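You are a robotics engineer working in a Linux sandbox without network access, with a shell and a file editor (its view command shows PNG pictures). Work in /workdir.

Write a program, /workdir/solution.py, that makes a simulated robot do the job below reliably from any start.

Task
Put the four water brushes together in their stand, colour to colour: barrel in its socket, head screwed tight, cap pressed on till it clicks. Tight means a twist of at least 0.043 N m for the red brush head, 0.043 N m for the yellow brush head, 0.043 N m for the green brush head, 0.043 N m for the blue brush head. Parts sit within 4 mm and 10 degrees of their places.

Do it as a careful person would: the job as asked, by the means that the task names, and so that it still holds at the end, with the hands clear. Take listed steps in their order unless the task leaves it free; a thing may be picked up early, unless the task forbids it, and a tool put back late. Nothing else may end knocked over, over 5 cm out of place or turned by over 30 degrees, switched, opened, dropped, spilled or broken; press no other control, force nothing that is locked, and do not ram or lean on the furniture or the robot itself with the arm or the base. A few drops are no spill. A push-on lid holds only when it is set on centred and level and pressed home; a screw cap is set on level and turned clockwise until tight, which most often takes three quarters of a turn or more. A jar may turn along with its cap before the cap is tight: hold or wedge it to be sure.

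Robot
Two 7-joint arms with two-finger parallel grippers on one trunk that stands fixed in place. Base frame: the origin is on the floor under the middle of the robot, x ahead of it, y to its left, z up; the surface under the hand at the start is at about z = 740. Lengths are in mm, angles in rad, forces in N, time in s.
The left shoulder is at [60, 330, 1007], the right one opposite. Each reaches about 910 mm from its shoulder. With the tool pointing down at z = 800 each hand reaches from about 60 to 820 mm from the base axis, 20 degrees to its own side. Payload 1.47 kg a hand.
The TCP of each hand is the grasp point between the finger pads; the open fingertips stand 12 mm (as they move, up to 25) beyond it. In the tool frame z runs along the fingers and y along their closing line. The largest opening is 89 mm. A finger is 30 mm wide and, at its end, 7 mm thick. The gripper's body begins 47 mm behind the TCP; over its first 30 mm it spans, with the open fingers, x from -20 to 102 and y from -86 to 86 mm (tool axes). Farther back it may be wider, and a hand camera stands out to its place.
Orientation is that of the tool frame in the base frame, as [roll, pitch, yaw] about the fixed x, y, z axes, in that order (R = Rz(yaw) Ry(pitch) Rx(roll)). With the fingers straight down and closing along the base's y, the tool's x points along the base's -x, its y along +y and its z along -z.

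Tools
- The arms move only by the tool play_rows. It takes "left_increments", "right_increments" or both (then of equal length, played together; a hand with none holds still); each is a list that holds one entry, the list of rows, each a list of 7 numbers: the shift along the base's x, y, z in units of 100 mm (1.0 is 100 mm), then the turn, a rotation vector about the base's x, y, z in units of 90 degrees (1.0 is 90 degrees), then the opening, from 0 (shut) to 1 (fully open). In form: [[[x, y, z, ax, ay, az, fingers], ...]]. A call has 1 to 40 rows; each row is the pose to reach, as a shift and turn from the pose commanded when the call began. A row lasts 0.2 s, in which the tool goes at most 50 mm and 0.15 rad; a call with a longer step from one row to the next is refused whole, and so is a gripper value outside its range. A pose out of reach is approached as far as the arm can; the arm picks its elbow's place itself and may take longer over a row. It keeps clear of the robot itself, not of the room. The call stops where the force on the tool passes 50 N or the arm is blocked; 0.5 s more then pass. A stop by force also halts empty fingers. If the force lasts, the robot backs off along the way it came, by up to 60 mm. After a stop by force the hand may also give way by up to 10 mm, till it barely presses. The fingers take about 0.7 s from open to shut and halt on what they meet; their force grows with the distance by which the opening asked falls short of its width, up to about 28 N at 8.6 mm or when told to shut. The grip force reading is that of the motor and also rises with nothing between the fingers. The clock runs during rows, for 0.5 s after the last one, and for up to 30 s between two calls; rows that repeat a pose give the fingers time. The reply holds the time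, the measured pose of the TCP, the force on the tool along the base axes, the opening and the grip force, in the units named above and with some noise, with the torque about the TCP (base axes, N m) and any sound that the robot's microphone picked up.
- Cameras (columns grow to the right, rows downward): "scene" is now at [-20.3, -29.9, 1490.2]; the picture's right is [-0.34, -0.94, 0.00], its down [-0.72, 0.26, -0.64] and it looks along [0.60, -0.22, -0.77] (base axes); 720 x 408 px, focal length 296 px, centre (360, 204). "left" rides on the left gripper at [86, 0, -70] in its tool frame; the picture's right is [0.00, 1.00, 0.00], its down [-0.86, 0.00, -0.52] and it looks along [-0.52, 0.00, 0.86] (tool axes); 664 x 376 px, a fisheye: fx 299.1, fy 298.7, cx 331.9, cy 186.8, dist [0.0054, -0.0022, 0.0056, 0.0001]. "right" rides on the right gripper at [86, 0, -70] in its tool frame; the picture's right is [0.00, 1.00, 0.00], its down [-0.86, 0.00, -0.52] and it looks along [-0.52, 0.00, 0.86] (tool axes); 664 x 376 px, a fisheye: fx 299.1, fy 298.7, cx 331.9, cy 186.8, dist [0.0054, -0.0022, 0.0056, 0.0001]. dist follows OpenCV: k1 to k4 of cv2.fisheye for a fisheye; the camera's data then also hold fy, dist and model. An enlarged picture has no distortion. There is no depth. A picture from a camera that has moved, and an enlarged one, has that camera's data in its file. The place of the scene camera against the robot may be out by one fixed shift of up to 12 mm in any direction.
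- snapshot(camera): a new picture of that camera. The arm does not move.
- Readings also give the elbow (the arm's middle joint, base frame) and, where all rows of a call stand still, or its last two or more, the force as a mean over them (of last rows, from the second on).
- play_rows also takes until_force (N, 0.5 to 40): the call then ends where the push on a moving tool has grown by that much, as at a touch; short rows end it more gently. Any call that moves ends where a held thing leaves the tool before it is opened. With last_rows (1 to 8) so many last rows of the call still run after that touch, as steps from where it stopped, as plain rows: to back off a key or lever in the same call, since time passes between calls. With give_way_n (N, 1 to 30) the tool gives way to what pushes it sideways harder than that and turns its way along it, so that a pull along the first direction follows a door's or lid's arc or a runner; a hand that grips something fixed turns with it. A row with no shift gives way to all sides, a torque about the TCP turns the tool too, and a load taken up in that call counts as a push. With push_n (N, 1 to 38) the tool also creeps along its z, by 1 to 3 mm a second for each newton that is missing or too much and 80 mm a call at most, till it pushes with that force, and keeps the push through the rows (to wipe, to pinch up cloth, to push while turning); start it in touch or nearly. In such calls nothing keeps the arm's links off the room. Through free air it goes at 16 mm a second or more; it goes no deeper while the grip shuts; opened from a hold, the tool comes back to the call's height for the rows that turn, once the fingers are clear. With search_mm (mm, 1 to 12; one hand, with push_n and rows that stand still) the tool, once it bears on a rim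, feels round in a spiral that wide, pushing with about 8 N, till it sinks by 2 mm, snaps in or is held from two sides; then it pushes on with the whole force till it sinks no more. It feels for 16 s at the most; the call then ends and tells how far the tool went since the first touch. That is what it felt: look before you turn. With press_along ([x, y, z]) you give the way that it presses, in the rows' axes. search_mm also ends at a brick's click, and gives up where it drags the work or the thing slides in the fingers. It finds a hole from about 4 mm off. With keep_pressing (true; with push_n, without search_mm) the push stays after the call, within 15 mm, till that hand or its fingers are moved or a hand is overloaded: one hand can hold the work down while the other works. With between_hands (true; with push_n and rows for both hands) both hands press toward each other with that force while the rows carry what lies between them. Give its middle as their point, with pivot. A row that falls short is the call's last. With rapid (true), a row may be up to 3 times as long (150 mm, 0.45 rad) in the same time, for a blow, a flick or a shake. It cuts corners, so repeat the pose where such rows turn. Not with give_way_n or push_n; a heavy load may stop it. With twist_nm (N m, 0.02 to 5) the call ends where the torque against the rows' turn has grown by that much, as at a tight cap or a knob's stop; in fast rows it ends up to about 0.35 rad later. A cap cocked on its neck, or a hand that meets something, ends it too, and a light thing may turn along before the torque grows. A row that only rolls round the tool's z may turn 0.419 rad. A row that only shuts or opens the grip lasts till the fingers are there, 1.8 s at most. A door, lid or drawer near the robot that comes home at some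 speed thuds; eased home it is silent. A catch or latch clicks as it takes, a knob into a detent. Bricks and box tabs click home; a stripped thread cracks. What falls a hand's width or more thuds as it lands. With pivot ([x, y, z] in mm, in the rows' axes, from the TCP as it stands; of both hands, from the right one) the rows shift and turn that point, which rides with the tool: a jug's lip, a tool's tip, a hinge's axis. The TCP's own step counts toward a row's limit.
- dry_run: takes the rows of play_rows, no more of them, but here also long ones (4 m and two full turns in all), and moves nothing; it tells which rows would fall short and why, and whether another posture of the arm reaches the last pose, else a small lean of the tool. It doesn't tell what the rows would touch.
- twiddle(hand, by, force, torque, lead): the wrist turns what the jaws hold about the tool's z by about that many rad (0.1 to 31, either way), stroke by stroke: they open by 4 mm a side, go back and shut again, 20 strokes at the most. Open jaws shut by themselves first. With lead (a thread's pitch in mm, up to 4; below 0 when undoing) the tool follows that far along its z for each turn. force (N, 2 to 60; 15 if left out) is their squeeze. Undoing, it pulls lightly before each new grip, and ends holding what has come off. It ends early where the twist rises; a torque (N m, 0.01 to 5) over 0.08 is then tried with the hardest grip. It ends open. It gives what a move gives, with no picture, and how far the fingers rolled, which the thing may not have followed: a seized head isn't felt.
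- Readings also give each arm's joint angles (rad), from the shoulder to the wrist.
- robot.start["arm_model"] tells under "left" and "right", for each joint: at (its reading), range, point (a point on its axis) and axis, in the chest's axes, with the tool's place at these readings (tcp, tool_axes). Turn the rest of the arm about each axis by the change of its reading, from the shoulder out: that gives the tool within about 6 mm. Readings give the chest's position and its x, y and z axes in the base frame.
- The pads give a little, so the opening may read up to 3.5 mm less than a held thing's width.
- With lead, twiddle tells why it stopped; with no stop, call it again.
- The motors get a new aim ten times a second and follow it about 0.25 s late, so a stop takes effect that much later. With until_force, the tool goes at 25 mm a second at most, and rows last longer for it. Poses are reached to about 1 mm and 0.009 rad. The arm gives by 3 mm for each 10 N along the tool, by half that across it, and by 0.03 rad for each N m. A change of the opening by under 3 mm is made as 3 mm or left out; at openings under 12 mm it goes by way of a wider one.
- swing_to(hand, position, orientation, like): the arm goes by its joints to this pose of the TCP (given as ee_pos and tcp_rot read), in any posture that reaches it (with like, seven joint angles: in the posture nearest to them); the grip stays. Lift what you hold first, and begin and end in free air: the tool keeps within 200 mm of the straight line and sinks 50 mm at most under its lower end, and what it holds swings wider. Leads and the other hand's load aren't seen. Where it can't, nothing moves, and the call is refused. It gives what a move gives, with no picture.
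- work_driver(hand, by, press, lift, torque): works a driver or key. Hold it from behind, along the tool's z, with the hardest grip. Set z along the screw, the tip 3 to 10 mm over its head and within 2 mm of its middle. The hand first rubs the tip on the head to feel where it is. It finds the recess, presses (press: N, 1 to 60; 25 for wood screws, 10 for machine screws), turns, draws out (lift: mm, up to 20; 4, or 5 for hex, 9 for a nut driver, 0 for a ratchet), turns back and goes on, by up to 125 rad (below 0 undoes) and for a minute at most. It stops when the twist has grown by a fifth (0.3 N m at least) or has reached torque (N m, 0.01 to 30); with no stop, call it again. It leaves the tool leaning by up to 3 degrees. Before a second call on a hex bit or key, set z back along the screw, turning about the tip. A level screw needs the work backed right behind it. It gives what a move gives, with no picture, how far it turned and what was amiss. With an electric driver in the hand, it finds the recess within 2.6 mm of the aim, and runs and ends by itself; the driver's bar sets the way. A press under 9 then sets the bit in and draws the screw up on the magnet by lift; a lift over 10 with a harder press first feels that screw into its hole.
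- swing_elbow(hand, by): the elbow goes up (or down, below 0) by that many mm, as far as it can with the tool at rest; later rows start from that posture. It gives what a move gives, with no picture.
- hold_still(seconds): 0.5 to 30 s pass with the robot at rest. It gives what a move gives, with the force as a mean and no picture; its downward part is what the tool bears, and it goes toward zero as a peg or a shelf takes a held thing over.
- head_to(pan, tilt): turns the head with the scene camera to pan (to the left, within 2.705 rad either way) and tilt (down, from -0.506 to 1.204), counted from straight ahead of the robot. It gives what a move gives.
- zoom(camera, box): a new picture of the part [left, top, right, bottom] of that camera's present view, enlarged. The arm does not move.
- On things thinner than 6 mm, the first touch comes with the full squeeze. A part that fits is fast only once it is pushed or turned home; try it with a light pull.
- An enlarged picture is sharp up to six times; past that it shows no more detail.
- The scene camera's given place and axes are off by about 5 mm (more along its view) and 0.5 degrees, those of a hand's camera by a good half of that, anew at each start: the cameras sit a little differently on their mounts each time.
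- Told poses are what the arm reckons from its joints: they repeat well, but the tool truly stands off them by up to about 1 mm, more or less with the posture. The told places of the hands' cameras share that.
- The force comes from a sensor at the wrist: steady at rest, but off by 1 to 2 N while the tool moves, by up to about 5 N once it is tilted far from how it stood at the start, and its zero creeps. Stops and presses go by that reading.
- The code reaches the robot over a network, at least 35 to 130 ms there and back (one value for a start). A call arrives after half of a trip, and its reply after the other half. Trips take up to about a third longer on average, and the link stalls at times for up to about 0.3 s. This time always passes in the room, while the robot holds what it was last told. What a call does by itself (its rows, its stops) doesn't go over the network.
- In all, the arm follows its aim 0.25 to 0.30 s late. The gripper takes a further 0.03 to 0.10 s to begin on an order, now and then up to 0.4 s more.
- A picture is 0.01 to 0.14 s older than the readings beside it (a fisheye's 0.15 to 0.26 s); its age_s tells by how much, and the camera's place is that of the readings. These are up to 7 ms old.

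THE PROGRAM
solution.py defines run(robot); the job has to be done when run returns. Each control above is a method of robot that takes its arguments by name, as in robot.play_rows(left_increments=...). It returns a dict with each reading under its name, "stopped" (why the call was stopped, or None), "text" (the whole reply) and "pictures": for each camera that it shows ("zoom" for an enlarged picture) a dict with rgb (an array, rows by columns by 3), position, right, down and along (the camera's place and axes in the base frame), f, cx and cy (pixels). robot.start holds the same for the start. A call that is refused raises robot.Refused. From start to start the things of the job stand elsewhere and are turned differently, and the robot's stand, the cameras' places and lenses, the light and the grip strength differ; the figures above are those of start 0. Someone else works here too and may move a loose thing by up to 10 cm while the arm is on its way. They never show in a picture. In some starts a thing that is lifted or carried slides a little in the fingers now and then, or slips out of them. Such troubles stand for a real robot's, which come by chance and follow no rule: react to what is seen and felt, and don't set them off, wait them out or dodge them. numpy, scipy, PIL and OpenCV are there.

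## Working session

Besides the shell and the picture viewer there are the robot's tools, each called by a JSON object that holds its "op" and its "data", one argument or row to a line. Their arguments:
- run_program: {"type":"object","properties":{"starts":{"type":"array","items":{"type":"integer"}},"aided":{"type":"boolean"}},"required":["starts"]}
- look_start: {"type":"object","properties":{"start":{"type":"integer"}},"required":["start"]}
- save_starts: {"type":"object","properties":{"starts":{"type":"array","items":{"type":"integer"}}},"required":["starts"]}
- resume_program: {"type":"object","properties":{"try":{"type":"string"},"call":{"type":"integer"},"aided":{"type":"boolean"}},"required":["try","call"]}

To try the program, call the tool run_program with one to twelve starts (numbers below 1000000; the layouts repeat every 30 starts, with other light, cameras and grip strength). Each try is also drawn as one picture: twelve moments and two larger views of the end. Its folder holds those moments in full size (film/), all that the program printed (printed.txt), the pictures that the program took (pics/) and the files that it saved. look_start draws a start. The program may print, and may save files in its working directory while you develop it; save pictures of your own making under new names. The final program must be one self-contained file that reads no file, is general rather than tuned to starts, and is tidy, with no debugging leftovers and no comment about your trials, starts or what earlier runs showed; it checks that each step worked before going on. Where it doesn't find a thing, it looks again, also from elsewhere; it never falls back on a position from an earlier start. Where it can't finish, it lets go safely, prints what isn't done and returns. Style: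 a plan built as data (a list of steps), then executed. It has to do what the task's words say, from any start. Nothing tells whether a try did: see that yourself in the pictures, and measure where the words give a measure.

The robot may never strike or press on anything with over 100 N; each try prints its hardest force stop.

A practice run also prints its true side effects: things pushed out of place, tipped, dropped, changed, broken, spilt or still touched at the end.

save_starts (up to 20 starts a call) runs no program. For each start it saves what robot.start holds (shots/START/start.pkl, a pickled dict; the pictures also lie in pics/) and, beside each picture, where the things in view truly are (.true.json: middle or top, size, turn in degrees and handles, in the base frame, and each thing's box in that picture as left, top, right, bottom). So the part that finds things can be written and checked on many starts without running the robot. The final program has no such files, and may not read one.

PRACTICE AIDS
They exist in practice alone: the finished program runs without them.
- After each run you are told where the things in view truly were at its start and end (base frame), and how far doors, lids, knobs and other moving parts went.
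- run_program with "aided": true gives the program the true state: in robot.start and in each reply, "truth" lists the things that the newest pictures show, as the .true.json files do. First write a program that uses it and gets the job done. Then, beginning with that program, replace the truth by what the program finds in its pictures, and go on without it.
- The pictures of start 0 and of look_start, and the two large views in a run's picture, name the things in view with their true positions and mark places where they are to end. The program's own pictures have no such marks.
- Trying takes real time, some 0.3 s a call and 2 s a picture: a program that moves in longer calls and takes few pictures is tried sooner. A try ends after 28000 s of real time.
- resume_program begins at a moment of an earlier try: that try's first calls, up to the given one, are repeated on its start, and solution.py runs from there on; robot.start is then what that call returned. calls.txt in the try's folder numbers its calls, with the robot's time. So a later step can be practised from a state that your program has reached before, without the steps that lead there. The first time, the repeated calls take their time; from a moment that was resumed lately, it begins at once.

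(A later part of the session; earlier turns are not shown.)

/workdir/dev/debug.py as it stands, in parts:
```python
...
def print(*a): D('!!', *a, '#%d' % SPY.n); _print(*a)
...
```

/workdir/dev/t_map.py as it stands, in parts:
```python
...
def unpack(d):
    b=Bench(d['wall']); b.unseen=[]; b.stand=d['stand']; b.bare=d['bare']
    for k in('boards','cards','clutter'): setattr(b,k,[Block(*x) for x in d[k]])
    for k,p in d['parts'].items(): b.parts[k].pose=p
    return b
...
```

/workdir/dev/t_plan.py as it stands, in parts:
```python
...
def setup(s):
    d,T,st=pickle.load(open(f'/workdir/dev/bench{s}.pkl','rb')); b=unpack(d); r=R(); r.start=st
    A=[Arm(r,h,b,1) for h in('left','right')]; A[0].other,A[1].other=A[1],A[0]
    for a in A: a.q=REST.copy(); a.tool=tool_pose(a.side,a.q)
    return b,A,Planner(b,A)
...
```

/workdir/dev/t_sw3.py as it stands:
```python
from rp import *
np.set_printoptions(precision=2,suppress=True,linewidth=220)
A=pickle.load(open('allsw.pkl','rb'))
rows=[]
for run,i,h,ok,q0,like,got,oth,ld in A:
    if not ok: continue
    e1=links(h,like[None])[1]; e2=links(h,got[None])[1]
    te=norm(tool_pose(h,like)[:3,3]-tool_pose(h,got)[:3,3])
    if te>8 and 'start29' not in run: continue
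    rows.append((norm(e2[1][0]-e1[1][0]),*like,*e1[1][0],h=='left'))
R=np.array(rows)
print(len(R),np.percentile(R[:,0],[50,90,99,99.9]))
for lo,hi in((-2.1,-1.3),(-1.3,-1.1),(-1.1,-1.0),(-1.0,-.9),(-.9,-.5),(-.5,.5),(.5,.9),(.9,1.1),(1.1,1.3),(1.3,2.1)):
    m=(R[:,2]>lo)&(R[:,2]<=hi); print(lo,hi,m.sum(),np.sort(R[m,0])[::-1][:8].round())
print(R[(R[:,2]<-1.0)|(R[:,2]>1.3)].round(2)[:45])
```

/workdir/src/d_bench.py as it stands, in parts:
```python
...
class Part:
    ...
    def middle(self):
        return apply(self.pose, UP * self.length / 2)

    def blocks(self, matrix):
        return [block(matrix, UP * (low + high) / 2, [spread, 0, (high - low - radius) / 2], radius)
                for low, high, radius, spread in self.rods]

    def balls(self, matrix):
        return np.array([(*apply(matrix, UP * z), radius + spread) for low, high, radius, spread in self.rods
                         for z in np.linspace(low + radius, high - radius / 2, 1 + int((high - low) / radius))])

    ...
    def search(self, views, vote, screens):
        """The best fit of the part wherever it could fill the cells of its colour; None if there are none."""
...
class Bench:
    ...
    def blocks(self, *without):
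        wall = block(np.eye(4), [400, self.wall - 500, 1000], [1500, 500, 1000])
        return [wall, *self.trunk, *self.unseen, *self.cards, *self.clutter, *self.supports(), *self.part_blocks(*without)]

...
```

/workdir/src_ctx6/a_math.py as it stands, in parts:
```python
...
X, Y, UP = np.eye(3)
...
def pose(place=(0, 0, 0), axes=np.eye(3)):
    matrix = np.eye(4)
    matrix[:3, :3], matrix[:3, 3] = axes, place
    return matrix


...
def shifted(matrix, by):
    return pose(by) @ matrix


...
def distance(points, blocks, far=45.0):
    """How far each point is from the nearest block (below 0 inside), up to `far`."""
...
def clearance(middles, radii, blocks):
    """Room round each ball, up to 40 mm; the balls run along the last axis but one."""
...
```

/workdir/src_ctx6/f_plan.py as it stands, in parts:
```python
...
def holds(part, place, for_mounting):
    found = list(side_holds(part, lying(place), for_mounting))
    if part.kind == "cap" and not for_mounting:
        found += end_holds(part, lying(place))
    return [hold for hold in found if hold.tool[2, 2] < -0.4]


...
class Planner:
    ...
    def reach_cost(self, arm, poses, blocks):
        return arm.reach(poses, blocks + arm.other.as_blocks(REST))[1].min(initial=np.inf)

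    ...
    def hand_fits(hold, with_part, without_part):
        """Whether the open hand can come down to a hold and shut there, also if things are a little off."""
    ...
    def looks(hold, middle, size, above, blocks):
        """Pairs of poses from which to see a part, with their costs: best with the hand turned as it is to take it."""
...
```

```bash
cd /workdir; cat >> dev/t_sw3.py <<'E'
print('back'); m=R[:,8]<-122; X_=R[m]; print(m.sum()); print(X_[np.argsort(X_[:,8])][:25].round(2))
print('low'); X_=R[np.argsort(R[:,10])][:8]; print(X_.round(2))
E
cd dev; python3 t_sw3.py | sed -n '/back/,$p'; grep -c . ../runs/038_start27/debug.txt; grep -n "stand ag" ../runs/038_start27/debug.txt | cut -c1-120 | head -40
```

```text
back
37
[[ 146.01   -0.19   -1.39    0.43    2.31    0.08    1.8    -0.21 -210.51 -256.68 1107.27    0.  ]
 [   4.83    0.54   -1.01    0.94    2.97    0.74    1.14    0.72 -160.93 -412.52 1188.62    0.  ]
 [   2.22    0.06   -0.96    0.74    2.39    0.26    0.74    0.68 -159.65 -306.75 1206.54    0.  ]
 [   1.15    0.08   -0.98    0.54    2.79    0.37    1.67   -1.34 -159.52 -321.01 1207.83    0.  ]
 [  11.95    0.55   -1.      0.95    2.97    0.74    1.17    0.74 -158.83 -414.72 1190.14    0.  ]
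 [   8.31    0.57   -0.99    0.95    2.96    0.73    1.19    0.76 -154.43 -417.56 1193.97    0.  ]
 [ 122.97   -0.51   -1.19    0.5     2.03   -0.02    1.21   -1.61 -149.98  476.8  1158.54    1.  ]
 [   7.67    0.61   -0.95    0.94    2.96    0.72    1.22    0.79 -145.91 -421.57 1201.48    0.  ]
 [   6.22   -0.33   -1.02    0.81    2.73    0.35    0.86    0.66 -145.7  -220.59 1192.26    0.  ]
 [   0.37   -0.07   -0.93    0.18    2.88   -0.22    0.74    0.72 -142.5  -305.83 1223.82    0.  ]
 [   2.56   -0.07   -0.93    0.17    2.88   -0.23    0.74    0.72 -142.49 -307.   1223.96    0.  ]
 [   2.17   -0.07   -0.93    0.16    2.88   -0.24    0.74    0.72 -142.48 -308.17 1224.1     0.  ]
 [   6.54   -0.34   -1.      0.81    2.72    0.35    0.85    0.66 -141.35 -219.23 1196.2     0.  ]
 [   3.87   -0.3    -0.96    0.63    2.6     0.24    1.06    0.   -138.01 -237.41 1209.05    0.  ]
 [   1.46    0.1    -0.87    0.58    2.87   -0.44    0.13    0.49 -136.7  -320.82 1230.22    0.  ]
 [   2.48   -0.3    -0.95    0.63    2.59    0.24    1.05    0.   -134.91 -236.78 1211.76    0.  ]
 [   3.3    -0.2    -0.9     0.74    2.7     0.17    0.84    0.85 -134.39 -254.3  1219.34    0.  ]
 [   3.9    -0.21   -0.9     0.75    2.7     0.18    0.84    0.85 -134.28 -252.99 1218.97    0.  ]
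 [   7.33    0.22   -0.91   -0.41    2.82   -0.77    0.79    0.85 -132.42 -394.44 1224.78    0.  ]
 [   2.56   -0.18   -0.88    0.67    2.73    0.11    0.81    0.85 -131.07 -262.9  1225.17    0.  ]
 [   1.43   -0.21   -0.88    0.59    2.58    0.12    1.04    0.14 -128.5  -259.29 1226.25    0.  ]
 [   3.36   -0.21   -0.88    0.59    2.58    0.11    1.04    0.14 -128.48 -260.48 1226.65    0.  ]
 [   0.53   -0.15   -0.84    0.84    2.68   -0.69    0.59    1.08 -127.63 -261.49 1227.7     0.  ]
 [   0.67   -0.15   -0.84    0.84    2.68   -0.69    0.59    1.07 -127.34 -261.65 1228.      0.  ]
 [   0.96    0.23   -0.89   -0.43    2.81   -0.79    0.78    0.85 -127.08 -395.98 1228.93    0.  ]]
low
[[   6.01   -2.23   -1.66    1.51    1.8     0.9     2.44    2.39  281.02 -132.    983.51    0.  ]
 [   7.97   -2.4    -1.56    1.45    1.41    1.29    2.44    2.74  310.71 -169.85 1017.04    0.  ]
 [  10.25   -2.26   -1.56    1.33    1.4     1.37    2.38    2.74  284.79 -135.4  1021.29    0.  ]
 [   7.8     0.08    1.45    1.16    1.29   -1.9     0.28    0.66  348.76 -259.53 1023.01    0.  ]
 [  85.84    0.89    1.55   -1.84    1.6     0.83    0.56    1.28  283.99  524.92 1027.99    1.  ]
 [  14.63    1.42    1.62   -2.38    2.7     1.42    2.06   -1.67  138.76  -43.83 1029.59    0.  ]
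 [  14.19    1.42    1.62   -2.38    2.7     1.42    2.06   -1.67  138.76  -43.83 1029.59    0.  ]
 [  13.66   -1.67   -1.52    1.37    1.91    1.23    2.13    2.61  139.21  -44.31 1033.64    0.  ]]
264
15:  stand ag 0.57 seen 0.75 moved [-1.8 -1.1 -0.1] err [-1.2 -1.2]
17:  stand ag 0.77 seen 0.61 moved [-0.3 -1.1 -0.8] err [-1.5 -2.3]
19:  stand ag 0.73 seen 0.57 moved [ 0.1  0.3 -1. ] err [-1.4 -2. ]
41:  stand ag 0.91 seen 0.80 moved [ 0.3  1.8 -0.9] err [0.3 1.8]
43:  stand ag 0.82 seen 0.85 moved [ 0.2 -1.4 -0.7] err [0.5 0.4]
45:  stand ag 0.83 seen 0.85 moved [ 0.  -0.1 -0.9] err [0.5 0.3]
70:  stand ag 0.85 seen 0.85 moved [-0.9  1.9 -0.3] err [0.1 1.7]
72:  stand ag 0.84 seen 0.63 moved [ 1.  -1.3 -0.3] err [1.1 0.4]
74:  stand ag 0.80 seen 0.63 moved [-0.3 -0.1 -0.5] err [0.8 0.3]
87:  stand ag 0.81 seen 0.89 moved [1.3 2.9 0.6] err [2.1 3.2]
89:  stand ag 0.81 seen 0.43 moved [ 0.1 -1.6  0.5] err [2.2 1.5]
91:  stand ag 0.76 seen 0.45 moved [-0.2 -0.4  0.5] err [2.  1.1]
99:  stand ag 0.81 seen 1.00 moved [-1.   1.2  1. ] err [1.  2.3]
112:  stand ag 0.70 seen 0.93 moved [-2.1 -0.3 -1.5] err [-1.1  2. ]
121:  stand ag 0.77 seen 0.77 moved [ 0.6 -4.3 -0.3] err [-0.5 -2.2]
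131:  stand ag 0.44 seen 0.78 moved [-2.1  1.  -0.4] err [-2.6 -1.2]
146:  stand ag 0.87 seen 0.92 moved [3.1 0.5 0.5] err [1.6 1.3]
156:  stand ag 0.76 seen 0.85 moved [-0.2 -0.3  0.2] err [1.3 1. ]
174:  stand ag 0.66 seen 0.49 moved [-3.1  1.  -0.3] err [-1.8  2. ]
185:  stand ag 0.73 seen 0.83 moved [ 1.5 -2.4  0.6] err [-0.3 -0.4]
194:  stand ag 0.76 seen 0.74 moved [ 1.1 -1.5 -0.1] err [ 0.7 -2. ]
202:  stand ag 0.67 seen 0.69 moved [-0.2  0.6  0.3] err [ 0.5 -1.4]
210:  stand ag 0.78 seen 0.66 moved [-0.6 -0.8 -0.3] err [-0.1 -2.2]
218:  stand ag 0.70 seen 0.66 moved [-0.1 -0.   0.5] err [-0.1 -2.2]
235:  stand ag 0.82 seen 0.65 moved [ 0.3 -1.7 -0. ] err [ 0.7 -1.9]
243:  stand ag 0.73 seen 0.65 moved [-0.3  0.1  0.5] err [ 0.4 -1.8]
251:  stand ag 0.76 seen 0.62 moved [-3.9  4.  -0.6] err [-3.5  2.2]
259:  stand ag 0.75 seen 0.60 moved [ 1.4 -0.7 -0.1] err [-2.1  1.5]
```

```bash
cd /workdir; for r in 032 033 034 035 036 037 038; do for d in runs/${r}_start*; do [ -f $d/debug.txt ] && grep -H '^!!' $d/debug.txt | grep -v "All four" | sed 's#runs/##; s#/debug.txt:!!##' | cut -c1-130; done; done 2>/dev/null; ls runs | cut -c1-3 | uniq -c | tail -12 | tr '\n' ' '
```

```text
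032_start1 set on the yellow head: the fingers met something above the yellow head #210
032_start1 set on the blue head: the blue head is not to be seen in its place #445
032_start2 set on the blue head: the fingers missed the blue head #383
032_start2 set on the blue cap: there is no room to take the blue cap #609
032_start2 set on the blue cap: there is no room to take the blue cap #637
032_start2 set on the blue cap: there is no room to take the blue cap #660
032_start2 set on the blue cap: the fingers met something above the blue cap #692
032_start2 set on the blue cap: there is no room to take the blue cap #714
032_start2 set on the blue cap: there is no room to take the blue cap #737
032_start2 Not done: set on the blue cap; press the blue cap home #759
032_start3 set on the red cap: the red cap slipped out of the fingers #459
032_start4 set on the blue head: the fingers missed the blue head #377
032_start4 set on the green cap: the green cap sits badly in the fingers #562
032_start5 stand the red barrel: no free way for the right arm #42
032_start5 stand the yellow barrel: there is no room to take the yellow barrel #115
032_start5 stand the yellow barrel: the fingers missed the yellow barrel #150
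032_start5 stand the yellow barrel: there is no room to take the yellow barrel #182
032_start5 stand the yellow barrel: the yellow barrel is not where it was #212
032_start5 stand the yellow barrel: the yellow barrel is not where it was #252
032_start5 stand the yellow barrel: the yellow barrel is not where it was #281
032_start5 stand the blue barrel: no free way for the right arm #371
032_start5 set on the green head: the fingers met something above the green head #498
032_start5 set on the red cap: no free way for the right arm #675
032_start5 Not done: stand the yellow barrel; set on the yellow head; screw the yellow head tight; set on the yellow cap; press th
032_start9 set on the green head: the green head would not go on #425
032_start9 set on the blue head: the blue head has shifted in the fingers #548
032_start9 set on the blue cap: the blue cap is not where it was #782
035_start10 set on the red head: there is no room to take the red head #172
035_start10 set on the red head: there is no room to take the red head #200
035_start10 set on the red head: the fingers met something above the red head #242
035_start10 set on the red head: there is no room to take the red head #637
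035_start10 set on the red head: there is no room to take the red head #657
035_start10 set on the red head: there is no room to take the red head #677
035_start10 set on the red head: there is no room to take the red head #704
035_start10 set on the red head: there is no room to take the red head #726
035_start10 set on the red head: there is no room to take the red head #746
035_start10 Not done: set on the red head; screw the red head tight; set on the red cap; press the red cap home #767
035_start11 set on the yellow head: there is nothing under the yellow head #301
035_start11 set on the yellow head: there is nothing under the yellow head #358
035_start11 set on the yellow head: there is nothing under the yellow head #414
035_start11 set on the yellow head: there is nothing under the yellow head #746
035_start11 set on the yellow head: there is nothing under the yellow head #804
035_start11 set on the yellow head: there is nothing under the yellow head #859
035_start11 set on the yellow head: there is nothing under the yellow head #914
035_start11 set on the yellow head: there is nothing under the yellow head #970
035_start11 set on the yellow head: there is nothing under the yellow head #1027
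035_start11 Not done: set on the yellow head; screw the yellow head tight; set on the yellow cap; press the yellow cap home #1058
035_start12 stand the blue barrel: the blue barrel would not go on #273
035_start12 while laying down: there is no bare table in reach #274
035_start12 stand the blue barrel: there is no bare table in reach #293
035_start12 while laying down: there is no bare table in reach #293
035_start12 stand the blue barrel: there is no bare table in reach #313
035_start12 while laying down: there is no bare table in reach #313
035_start12 set on the red head: there is no bare table in reach #334
035_start12 while laying down: there is no bare table in reach #334
035_start12 set on the red head: there is no bare table in reach #354
035_start12 while laying down: there is no bare table in reach #354
035_start12 set on the red head: there is no bare table in reach #374
035_start12 while laying down: there is no bare table in reach #374
035_start12 set on the yellow head: there is no bare table in reach #394
035_start12 while laying down: there is no bare table in reach #394
035_start12 set on the yellow head: there is no bare table in reach #414
035_start12 while laying down: there is no bare table in reach #414
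035_start12 set on the yellow head: there is no bare table in reach #433
035_start12 while laying down: there is no bare table in reach #433
035_start12 set on the green head: there is no bare table in reach #452
035_start12 while laying down: there is no bare table in reach #452
035_start12 set on the green head: there is no bare table in reach #472
035_start12 while laying down: there is no bare table in reach #472
035_start12 set on the green head: there is no bare table in reach #493
035_start12 while laying down: there is no bare table in reach #493
035_start12 draw the hands back: there is no bare table in reach #513
035_start12 while laying down: there is no bare table in reach #513
035_start12 draw the hands back: there is no bare table in reach #533
035_start12 while laying down: there is no bare table in reach #533
035_start12 draw the hands back: there is no bare table in reach #553
035_start12 while laying down: there is no bare table in reach #553
035_start12 make room round the stand: there is no bare table in reach #573
035_start12 while laying down: there is no bare table in reach #573
035_start12 make room round the stand: there is no bare table in reach #593
035_start12 while laying down: there is no bare table in reach #593
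035_start12 make room round the stand: there is no bare table in reach #613
035_start12 while laying down: there is no bare table in reach #613
035_start12 stand the blue barrel: there is no bare table in reach #632
035_start12 while laying down: there is no bare table in reach #632
035_start12 stand the blue barrel: there is no bare table in reach #653
035_start12 while laying down: there is no bare table in reach #653
035_start12 stand the blue barrel: there is no bare table in reach #674
035_start12 while laying down: there is no bare table in reach #674
035_start12 set on the red head: there is no bare table in reach #694
035_start12 while laying down: there is no bare table in reach #694
035_start12 set on the red head: there is no bare table in reach #714
035_start12 while laying down: there is no bare table in reach #714
035_start12 set on the red head: there is no bare table in reach #735
035_start12 while laying down: there is no bare table in reach #735
035_start12 set on the yellow head: there is no bare table in reach #756
035_start12 while laying down: there is no bare table in reach #756
035_start12 set on the yellow head: there is no bare table in reach #776
035_start12 while laying down: there is no bare table in reach #776
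035_start12 set on the yellow head: there is no bare table in reach #798
035_start12 while laying down: there is no bare table in reach #798
035_start12 set on the green head: there is no bare table in reach #818
035_start12 while laying down: there is no bare table in reach #818
035_start12 set on the green head: there is no bare table in reach #838
035_start12 while laying down: there is no bare table in reach #838
035_start12 set on the green head: there is no bare table in reach #859
035_start12 while laying down: there is no bare table in reach #859
035_start12 draw the hands back: there is no bare table in reach #879
035_start12 while laying down: there is no bare table in reach #879
035_start12 draw the hands back: there is no bare table in reach #899
035_start12 while laying down: there is no bare table in reach #899
035_start12 draw the hands back: there is no bare table in reach #919
035_start12 while laying down: there is no bare table in reach #919
035_start12 make room round the stand: there is no bare table in reach #939
035_start12 while laying down: there is no bare table in reach #939
035_start12 make room round the stand: there is no bare table in reach #959
035_start12 while laying down: there is no bare table in reach #959
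035_start12 make room round the stand: there is no bare table in reach #979
035_start12 while laying down: there is no bare table in reach #979
035_start12 draw the hands back: there is no bare table in reach #999
035_start12 while laying down: there is no bare table in reach #999
035_start12 draw the hands back: there is no bare table in reach #1019
035_start12 while laying down: there is no bare table in reach #1019
035_start12 draw the hands back: there is no bare table in reach #1039
035_start12 Not done: stand the blue barrel; set on the red head; screw the red head tight; set on the yellow head; screw the yell
035_start14 set on the red cap: the fingers met something above the red cap #495
035_start14 set on the red cap: the fingers met something above the red cap #529
035_start2 set on the red head: the red head slipped out of the fingers #158
035_start5 make room round the stand: there is no room to take the yellow barrel #24
035_start5 make room round the stand: there is no room to take the yellow barrel #45
035_start5 make room round the stand: there is no room to take the yellow barrel #66
035_start5 stand the red barrel: there is no room to take the red barrel #87
035_start5 stand the red barrel: no free way for the right arm #134
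035_start5 set on the yellow head: there is nothing under the yellow head #443
035_start5 set on the yellow head: there is nothing under the yellow head #499
035_start5 set on the yellow head: there is nothing under the yellow head #570
035_start5 set on the yellow head: the yellow head would not go on #986
035_start5 set on the yellow head: there is nothing under the yellow head #1046
035_start5 set on the yellow head: there is nothing under the yellow head #1100
035_start5 set on the yellow head: the yellow head would not go on #1259
035_start5 screw the yellow head tight: no hand reaches the yellow head from above #1325
035_start5 screw the yellow head tight: no hand reaches the yellow head from above #1345
035_start5 screw the yellow head tight: no hand reaches the yellow head from above #1366
035_start5 Not done: screw the yellow head tight; set on the yellow cap; press the yellow cap home #1387
035_start8 stand the yellow barrel: the yellow barrel would not go on #156
035_start8 while laying down: there is no bare table in reach #157
035_start8 stand the yellow barrel: there is no bare table in reach #176
035_start8 while laying down: there is no bare table in reach #176
035_start8 stand the yellow barrel: there is no bare table in reach #196
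035_start8 while laying down: there is no bare table in reach #196
035_start8 stand the green barrel: there is no bare table in reach #216
035_start8 while laying down: there is no bare table in reach #216
035_start8 stand the green barrel: there is no bare table in reach #237
035_start8 while laying down: there is no bare table in reach #237
035_start8 stand the green barrel: there is no bare table in reach #257
035_start8 while laying down: there is no bare table in reach #257
035_start8 stand the blue barrel: there is no bare table in reach #277
035_start8 while laying down: there is no bare table in reach #277
035_start8 stand the blue barrel: there is no bare table in reach #297
035_start8 while laying down: there is no bare table in reach #297
035_start8 stand the blue barrel: there is no bare table in reach #316
035_start8 while laying down: there is no bare table in reach #316
035_start8 set on the red head: the yellow barrel slipped out of the fingers #322
035_start8 set on the red head: the red head slipped out of the fingers #359
035_start8 set on the red head: the red head would not go on #493
035_start8 stand the yellow barrel: the yellow barrel would not go on #654
035_start8 while laying down: there is no bare table in reach #655
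035_start8 stand the yellow barrel: there is no bare table in reach #674
035_start8 while laying down: there is no bare table in reach #674
035_start8 stand the yellow barrel: there is no bare table in reach #693
035_start8 while laying down: there is no bare table in reach #693
035_start8 stand the green barrel: there is no bare table in reach #714
035_start8 while laying down: there is no bare table in reach #714
035_start8 stand the green barrel: there is no bare table in reach #734
035_start8 while laying down: there is no bare table in reach #734
035_start8 stand the green barrel: there is no bare table in reach #755
035_start8 while laying down: there is no bare table in reach #755
035_start8 stand the blue barrel: there is no bare table in reach #776
035_start8 while laying down: there is no bare table in reach #776
035_start8 stand the blue barrel: there is no bare table in reach #797
035_start8 while laying down: there is no bare table in reach #797
035_start8 stand the blue barrel: there is no bare table in reach #817
035_start8 while laying down: there is no bare table in reach #817
035_start8 set on the red head: there is no bare table in reach #838
035_start8 while laying down: there is no bare table in reach #838
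035_start8 set on the red head: there is no bare table in reach #858
035_start8 while laying down: there is no bare table in reach #858
035_start8 set on the red head: there is no bare table in reach #878
035_start8 while laying down: there is no bare table in reach #878
035_start8 draw the hands back: there is no bare table in reach #897
035_start8 while laying down: there is no bare table in reach #897
035_start8 draw the hands back: there is no bare table in reach #916
035_start8 while laying down: there is no bare table in reach #916
035_start8 draw the hands back: there is no bare table in reach #937
035_start8 while laying down: there is no bare table in reach #937
035_start8 make room round the stand: there is no bare table in reach #957
035_start8 while laying down: there is no bare table in reach #957
035_start8 make room round the stand: there is no bare table in reach #977
035_start8 while laying down: there is no bare table in reach #977
035_start8 make room round the stand: there is no bare table in reach #998
035_start8 while laying down: there is no bare table in reach #998
035_start8 stand the yellow barrel: there is no bare table in reach #1018
035_start8 while laying down: there is no bare table in reach #1018
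035_start8 draw the hands back: there is no bare table in reach #1039
035_start8 while laying down: there is no bare table in reach #1039
035_start8 draw the hands back: there is no bare table in reach #1059
035_start8 while laying down: there is no bare table in reach #1059
035_start8 draw the hands back: there is no bare table in reach #1079
035_start8 Not done: stand the yellow barrel; stand the green barrel; stand the blue barrel; set on the red head; screw the red he
036_start17 stand the blue barrel: the blue barrel would not go on #277
036_start17 stand the blue barrel: the blue barrel would not go on #409
036_start17 stand the blue barrel: the blue barrel would not go on #549
036_start17 stand the blue barrel: the stand is not where it was #948
036_start17 stand the blue barrel: the blue barrel would not go on #1089
036_start17 stand the blue barrel: the blue barrel would not go on #1219
036_start17 stand the blue barrel: the blue barrel would not go on #1361
036_start17 stand the blue barrel: the stand is not where it was #1410
036_start17 stand the blue barrel: the blue barrel would not go on #1538
036_start17 Not done: stand the blue barrel; set on the blue head; screw the blue head tight; set on the blue cap; press the blue 
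036_start18 stand the green barrel: the green barrel would not go on #221
036_start18 stand the green barrel: the green barrel would not go on #365
036_start18 set on the blue cap: there is no room to take the blue cap #894
036_start19 stand the yellow barrel: the fingers missed the yellow barrel #95
036_start21 stand the yellow barrel: the yellow barrel would not go on #223
036_start21 stand the yellow barrel: the yellow barrel would not go on #366
036_start21 stand the blue barrel: the blue barrel is not to be seen in its place #618
036_start21 stand the blue barrel: the blue barrel would not go on #783
036_start21 set on the red head: the red head slipped out of the fingers #885
036_start21 set on the red cap: the red cap slipped out of the fingers #1218
036_start23 stand the blue barrel: the blue barrel would not go on #253
036_start23 set on the red head: the fingers missed the red head #331
036_start23 set on the red head: the red barrel is not to be seen in its place #399
036_start25 set on the red head: there is no room to take the red head #161
036_start25 set on the red head: there is no room to take the red head #186
036_start25 set on the red head: there is no room to take the red head #211
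036_start25 screw the blue head tight: the blue head is not to be seen in its place #455
036_start25 set on the red head: there is no room to take the red head #648
036_start25 set on the red head: there is no room to take the red head #670
036_start25 set on the red head: there is no room to take the red head #692
036_start25 set on the red head: there is no room to take the red head #714
036_start25 set on the red head: there is no room to take the red head #743
036_start25 set on the red head: there is no room to take the red head #765
036_start25 Not done: set on the red head; screw the red head tight; set on the red cap; press the red cap home #788
036_start26 stand the blue barrel: the fingers missed the blue barrel #157
036_start8 stand the green barrel: the green barrel slipped out of the fingers #134
036_start8 stand the blue barrel: the blue barrel would not go on #343
036_start8 set on the red head: the red head slipped out of the fingers #415
036_start8 set on the green head: the green head slipped out of the fingers #591
036_start8 set on the green cap: the fingers missed the green cap #922
037_start20 stand the red barrel: the red barrel is not to be seen in its place #132
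038_start0 set on the blue head: the fingers missed the blue head #409
038_start27 stand the yellow barrel: the yellow barrel slipped out of the fingers #93
038_start27 stand the green barrel: the fingers missed the green barrel #200
038_start27 set on the green cap: the green cap slipped out of the fingers #710
038_start29 set on the green head: the green head slipped out of the fingers #439
038_start29 set on the red cap: the right arm was stopped on its way #631
      1 027       3 028       1 029       1 030       1 031       6 032       1 033       1 034      12 035      12 036       1 037      10 038 
```

```bash
cd /workdir; cat dev/t_plan.py; cat dev/t_why.py; ls dev/mc_*
```

```text
from t_map import *
class R: 
    Refused=Exception
def setup(s):
    d,T,st=pickle.load(open(f'/workdir/dev/bench{s}.pkl','rb')); b=unpack(d); r=R(); r.start=st
    A=[Arm(r,h,b,1) for h in('left','right')]; A[0].other,A[1].other=A[1],A[0]
    for a in A: a.q=REST.copy(); a.tool=tool_pose(a.side,a.q)
    return b,A,Planner(b,A)
def desc(p): return f'{p.arm.side[0]}{p.hold.way[:4]}m{p.hold.margin}c{p.cost:.1f}'.replace(' ','')
def sim(s):
    b,A,P=setup(s); out=[]; t0=time.time(); J=Job.__new__(Job); J.planner=P
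    def stage(p,k,why):
        k.arm.first_grip=k.arm.grip=k.hold.grip; k.arm.width=k.hold.across if len(k.hold.way)==2 else p.width
        pl=P.resting_place(k.arm,p)
        out.append(f'{p}: {why} {desc(k)}'+('' if pl is not None else ' NO PLACE'))
        if pl is not None: p.pose=pl
    br=[o for p in b.parts.values() for o in p.blocks(b.seat(p))]
    for p in b.loose():
        if distance(p.middle(),b.stand_blocks(),150)<150 and not P.pick(p,False,extra=br): stage(p,J.choose_pick(p,0),'room')
    for p in b.parts.values():
        try:
            for detour in (3.5,8,99) if p.pose is not None else ():
                k=J.choose_pick(p,detour)
                for _ in range(3):
                    if k and k.hold.risk<4: break
                    n=P.nudge(p); out.append(f'{p}: nudge {bool(n)} ({k and desc(k)})')
                    if not n: break
                    p.pose=b.settled(p,shifted(p.pose,(n[1][2]-n[1][1])[:3,3]/2)); k=J.choose_pick(p,detour)
                needed(k,f'no room {p}')
                if k.for_mounting: break
                stage(p,k,'st')
            if k.cost>4: out.append(f'{p} {desc(k)}')
        except Trouble as t: out.append(str(t).upper())
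        p.pose=b.seat(p); p.mounted=True
        if p.kind!='barrel':
            br=[o for o in b.parts.values() if o.colour==p.colour]
            o=P.overhead(np.r_[p.middle()[:2],TABLE+(134 if p.kind=='head' else 187)],34 if p.kind=='head' else 4,2.8*(p.kind=='head'),br)
            if not o: out.append(f'{p}: NO OVERHEAD')
    print(s,'t%.0f'%(time.time()-t0),' | '.join(out).replace('barrel','b').replace('yellow','y').replace('green','g').replace('blue','bl'),flush=True)
if __name__=='__main__':
    from multiprocessing import Pool
    Pool(2).map(sim,[int(a) for a in sys.argv[1:]],1)
from rp import *
from collections import Counter
r,st,bn,c,k=sys.argv[1:6]
R=Run(r,st); b,T=R.bench(bn); A,P=R.arms(b); p=b.parts[c,k]; print(p.middle(),p.pose[:3,2],T[f'{c} brush {k}']['centre'],'wall',b.wall)
around=b.blocks(p); mid=p.middle(); near=[o for o in around if distance(mid,[o],260)<260]; W=near+p.blocks(p.pose); seen=set(); n=0
for h in sorted(holds(p,p.pose,False),key=lambda h:h.cost):
    if h.way in seen: continue
    if P.hand_fits(h,W,near):
        seen.add(h.way); ab=shifted(h.tool,70*UP); L=list(P.looks(h,mid,p.height,ab,W))
        print(h.way,h.margin,round(h.cost,1),'looks',len(L),[(a.side,round(P.reach_cost(a,[ab,h.tool],around),1),[round(P.reach_cost(a,[*l,ab,h.tool],around),1) for _,l in L]) for a in A])
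    elif n<8 and h.margin==4.5:
        n+=1; rs=[room_along([h.tool,shifted(h.tool,70*UP)],hand_balls(opening_for(h)),[o]) for o in W]; o=W[int(np.argmin(rs))]
        print('  no',h.way,round(min(rs),1),o.pose[:3,3],o.half,o.radius)
dev/mc_10_green_barrel.pkl
dev/mc_10_red_head.pkl
dev/mc_12_yellow_head.pkl
dev/mc_15_green_barrel.pkl
dev/mc_16_blue_cap.pkl
dev/mc_16_green_barrel.pkl
dev/mc_19_yellow_head.pkl
dev/mc_22_blue_head.pkl
dev/mc_22_red_head.pkl
dev/mc_22_yellow_head.pkl
dev/mc_25_yellow_cap.pkl
dev/mc_3_green_barrel.pkl
dev/mc_4_green_barrel.pkl
dev/mc_7_green_barrel.pkl
dev/mc_8_yellow_cap.pkl
```

```bash
cd /workdir; cat > dev/t_mc2.py <<'E'
from t_plan import *
def load(name):
    _,s,c,k=name.split('/')[-1][:-4].split('_'); b0,A,P=setup(int(s)); b=unpack(pickle.load(open(name,'rb')))
    for a in A: a.bench=b
    P.bench=b
    return b,A,P,b.parts[c,k]
if __name__=='__main__':
  for name in sys.argv[1:]:
    b,A,P,p=load(name); B=p.balls(p.pose)
    around=b.blocks(p); mid=p.middle(); near=[o for o in around if distance(mid,[o],260)<260]; W=near+p.blocks(p.pose); seen=set()
    gaps=sorted((round(float(clearance(B[:,:3],B[:,3],[o]).min())),i) for i,o in enumerate(around) if o is not b.table)[:3]
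    print(name,mid.round(),p.pose[:3,2].round(2),'wall',b.wall,'gaps',gaps)
    for h in sorted(holds(p,p.pose,False),key=lambda h:h.cost):
        if h.way in seen or len(seen)>3: continue
        if P.hand_fits(h,W,near):
            seen.add(h.way); ab=shifted(h.tool,70*UP); L=list(P.looks(h,mid,p.height,ab,W))
            print('   ',h.way,h.margin,round(h.cost,1),'looks',len(L),[(a.side,round(float(P.reach_cost(a,[ab,h.tool],around)),1),[round(float(P.reach_cost(a,[*l,ab,h.tool],around)),1) for _,l in L]) for a in A])
E
cd dev; python3 t_mc2.py mc_*green_barrel.pkl mc_22_blue_head.pkl
```

```text
mc_10_green_barrel.pkl [ 431. -504.  747.] [ 0.99 -0.11  0.  ] wall -540.0 gaps [(15, 20), (21, 0), (29, 21)]
mc_15_green_barrel.pkl [ 618. -483.  747.] [-1.  0.  0.] wall -542.0 gaps [(25, 19), (39, 20), (39, 21)]
mc_16_green_barrel.pkl [ 411. -608.  747.] [-0.95  0.3   0.  ] wall -638.0 gaps [(9, 0), (26, 19), (40, 1)]
mc_3_green_barrel.pkl [ 654. -520.  747.] [-0.95 -0.3   0.  ] wall -590.0 gaps [(11, 10), (11, 40), (14, 39)]
    (45, 1, 0, 0, 0) 4.5 1.9 looks 2 [('left', inf, [inf, inf]), ('right', inf, [inf, inf])]
    (25, 1, 0, 12, 0) 4.5 2.6 looks 1 [('left', inf, [inf]), ('right', inf, [inf])]
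    (25, 1, 0, 0, 0) 2 2.8 looks 2 [('left', inf, [inf, inf]), ('right', inf, [inf, inf])]
    (45, 1, 0, 12, 0) 4.5 3.2 looks 1 [('left', inf, [inf]), ('right', inf, [inf])]
mc_4_green_barrel.pkl [ 348. -611.  747.] [-1.    0.06  0.  ] wall -638.0 gaps [(14, 0), (40, 1), (40, 2)]
mc_7_green_barrel.pkl [ 525. -492.  747.] [ 0.99 -0.16  0.  ] wall -540.0 gaps [(29, 18), (31, 0), (40, 1)]
mc_22_blue_head.pkl [854.  90. 749.] [-0.84 -0.54  0.  ] wall -590.0 gaps [(11, 4), (40, 0), (40, 1)]
```

```bash
cd /workdir; python3 - <<'E'
import cv2,glob,re,numpy as np
ims=[]
for d,n in (('036_start19',95),('036_start26',157),('038_start27',200),('036_start23',331),('036_start8',922),('038_start0',409)):
    fs=sorted(glob.glob(f'runs/{d}/d*_loose.jpg')); ns=[int(re.search(r'/d(\d+)_',f).group(1)) for f in fs]
    i=next(i for i,k in enumerate(ns) if k>n)
    row=[cv2.resize(cv2.imread(f)[:,:400],(250,250)) for f in (fs[i-1],fs[i])]
    ims.append(np.vstack(row))
cv2.imwrite('pics/m1.png',np.hstack(ims))
E
```

```text
(no output)
```

View /workdir/pics/m1.png

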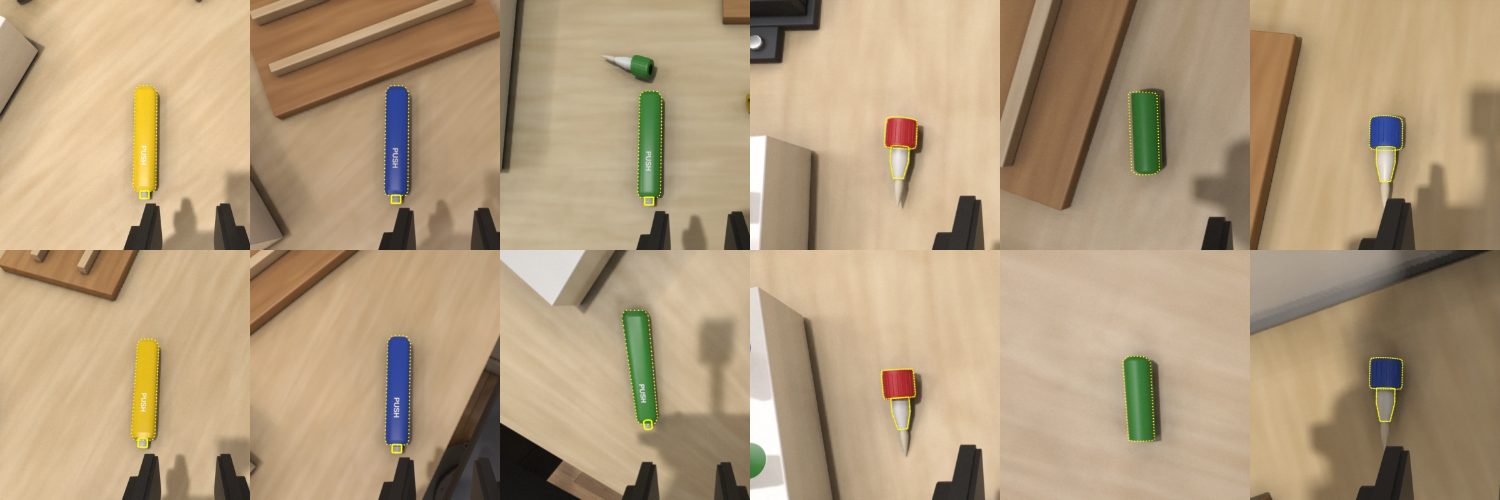

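```bash
cd /workdir; python3 - <<'E'
import glob,re
rows=[]
for f in glob.glob('runs/03[678]_*/debug.txt'):
    for l in open(f):
        m=re.match(r'  loose (\w+) (\w+) ag (\S+) rev (\S+) white (\S+) (\S+).*tilt (\d+)/(\S+)',l)
        if m: rows.append((m[2],float(m[3])+.3*float(m[5])-float(m[4])-.3*float(m[6]),f[5:16],l.strip()[:110]))
for k in('barrel','head','cap'):
    r=sorted(x for x in rows if x[0]==k); print(k,len(r),[round(x[1],2) for x in r[:14]])
    for x in r[:3]: print('   ',x[2],x[3])
E
grep -h "mounted .* barrel" runs/03[78]_*/debug.txt | awk '{for(i=1;i<=NF;i++) if($i=="z") print $(i+1)}' | sort -n | awk '{a[NR]=$1} END{print NR,a[1],a[int(NR*.05)],a[int(NR/2)],a[int(NR*.95)],a[NR]}'; grep -h "mounted yellow barrel" runs/035_start11/debug.txt | head -5 | cut -c1-130
```

```text
barrel 155 [0.06, 0.21, 0.22, 0.22, 0.23, 0.24, 0.24, 0.25, 0.26, 0.26, 0.27, 0.27, 0.28, 0.28]
    037_start20 loose red barrel ag 0.97 rev 0.85 white 0.40 0.60 moved [-0.2 -0.3 -0. ] err [-0.7  1.1 -0.8] tilt 118/117
    036_start18 loose green barrel ag 0.82 rev 0.83 white 0.60 -0.13 moved [0.1 0.3 0.3] err [ 0.9 -0.7  0.4] tilt 89/90
    036_start22 loose blue barrel ag 0.82 rev 0.82 white 0.59 -0.13 moved [-1.3  0.8  0.8] err [-0.8  0.3  0.8] tilt 89/90
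head 139 [0.31, 0.37, 0.38, 0.47, 0.49, 0.54, 0.59, 0.6, 0.61, 0.62, 0.62, 0.63, 0.63, 0.63]
    038_start17 loose green head ag 0.84 rev 0.55 white 0.60 0.53 moved [-0.1  0.6  0.4] err [-0.4  0.1  0.3] tilt 103/103
    036_start8/ loose red head ag 0.54 rev 0.47 white 0.60 -0.40 moved [ 0.9 -0.1  0. ] err [-2.4 -0.3  0.4] tilt 93/93
    036_start17 loose green head ag 0.81 rev 0.45 white 0.59 0.54 moved [-0.4 -0.7  0.2] err [-0.  -0.3  0.4] tilt 103/103
cap 140 [-0.14, -0.06, -0.02, 0.0, 0.02, 0.03, 0.03, 0.03, 0.05, 0.05, 0.06, 0.06, 0.06, 0.06]
    036_start18 loose blue cap ag 0.76 rev 0.90 white 0.00 0.00 moved [ 0.9  0.8 -0. ] err [0.4 1.3 0.6] tilt 87/90
    036_start21 loose red cap ag 0.90 rev 0.96 white 0.00 0.00 moved [ 1.5  7.9 -0. ] err [-0.5 -0.8 -0.5] tilt 90/90
    036_start18 loose yellow cap ag 0.84 rev 0.86 white 0.00 0.00 moved [-0.9  0.  -0.5] err [-0.8 -1.   0.8] tilt 91/90
123 744.33 745.05 746.85 748.00 748.28
  mounted yellow barrel ag 0.95 seen 0.66 moved [ 0.1 -0.   5.4] z 753.40 err [-1.5  1.3  5.9] tilt 0/180
  mounted yellow barrel ag 0.89 seen 0.62 moved [-0.7 -0.2  2.4] z 755.83 err [-0.5  2.3  8.3] tilt 1/180
  mounted yellow barrel ag 0.94 seen 0.56 moved [-0.5 -0.   0.1] z 755.95 err [-1.1  2.2  8.4] tilt 1/180
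  mounted yellow barrel ag 0.83 seen 0.62 moved [ 0.9  0.3 -0.3] z 755.68 err [-0.2  2.3  8.2] tilt 1/180
  mounted yellow barrel ag 0.89 seen 0.53 moved [-0.4 -0.   0.5] z 756.20 err [-0.6  2.2  8.7] tilt 1/180
```

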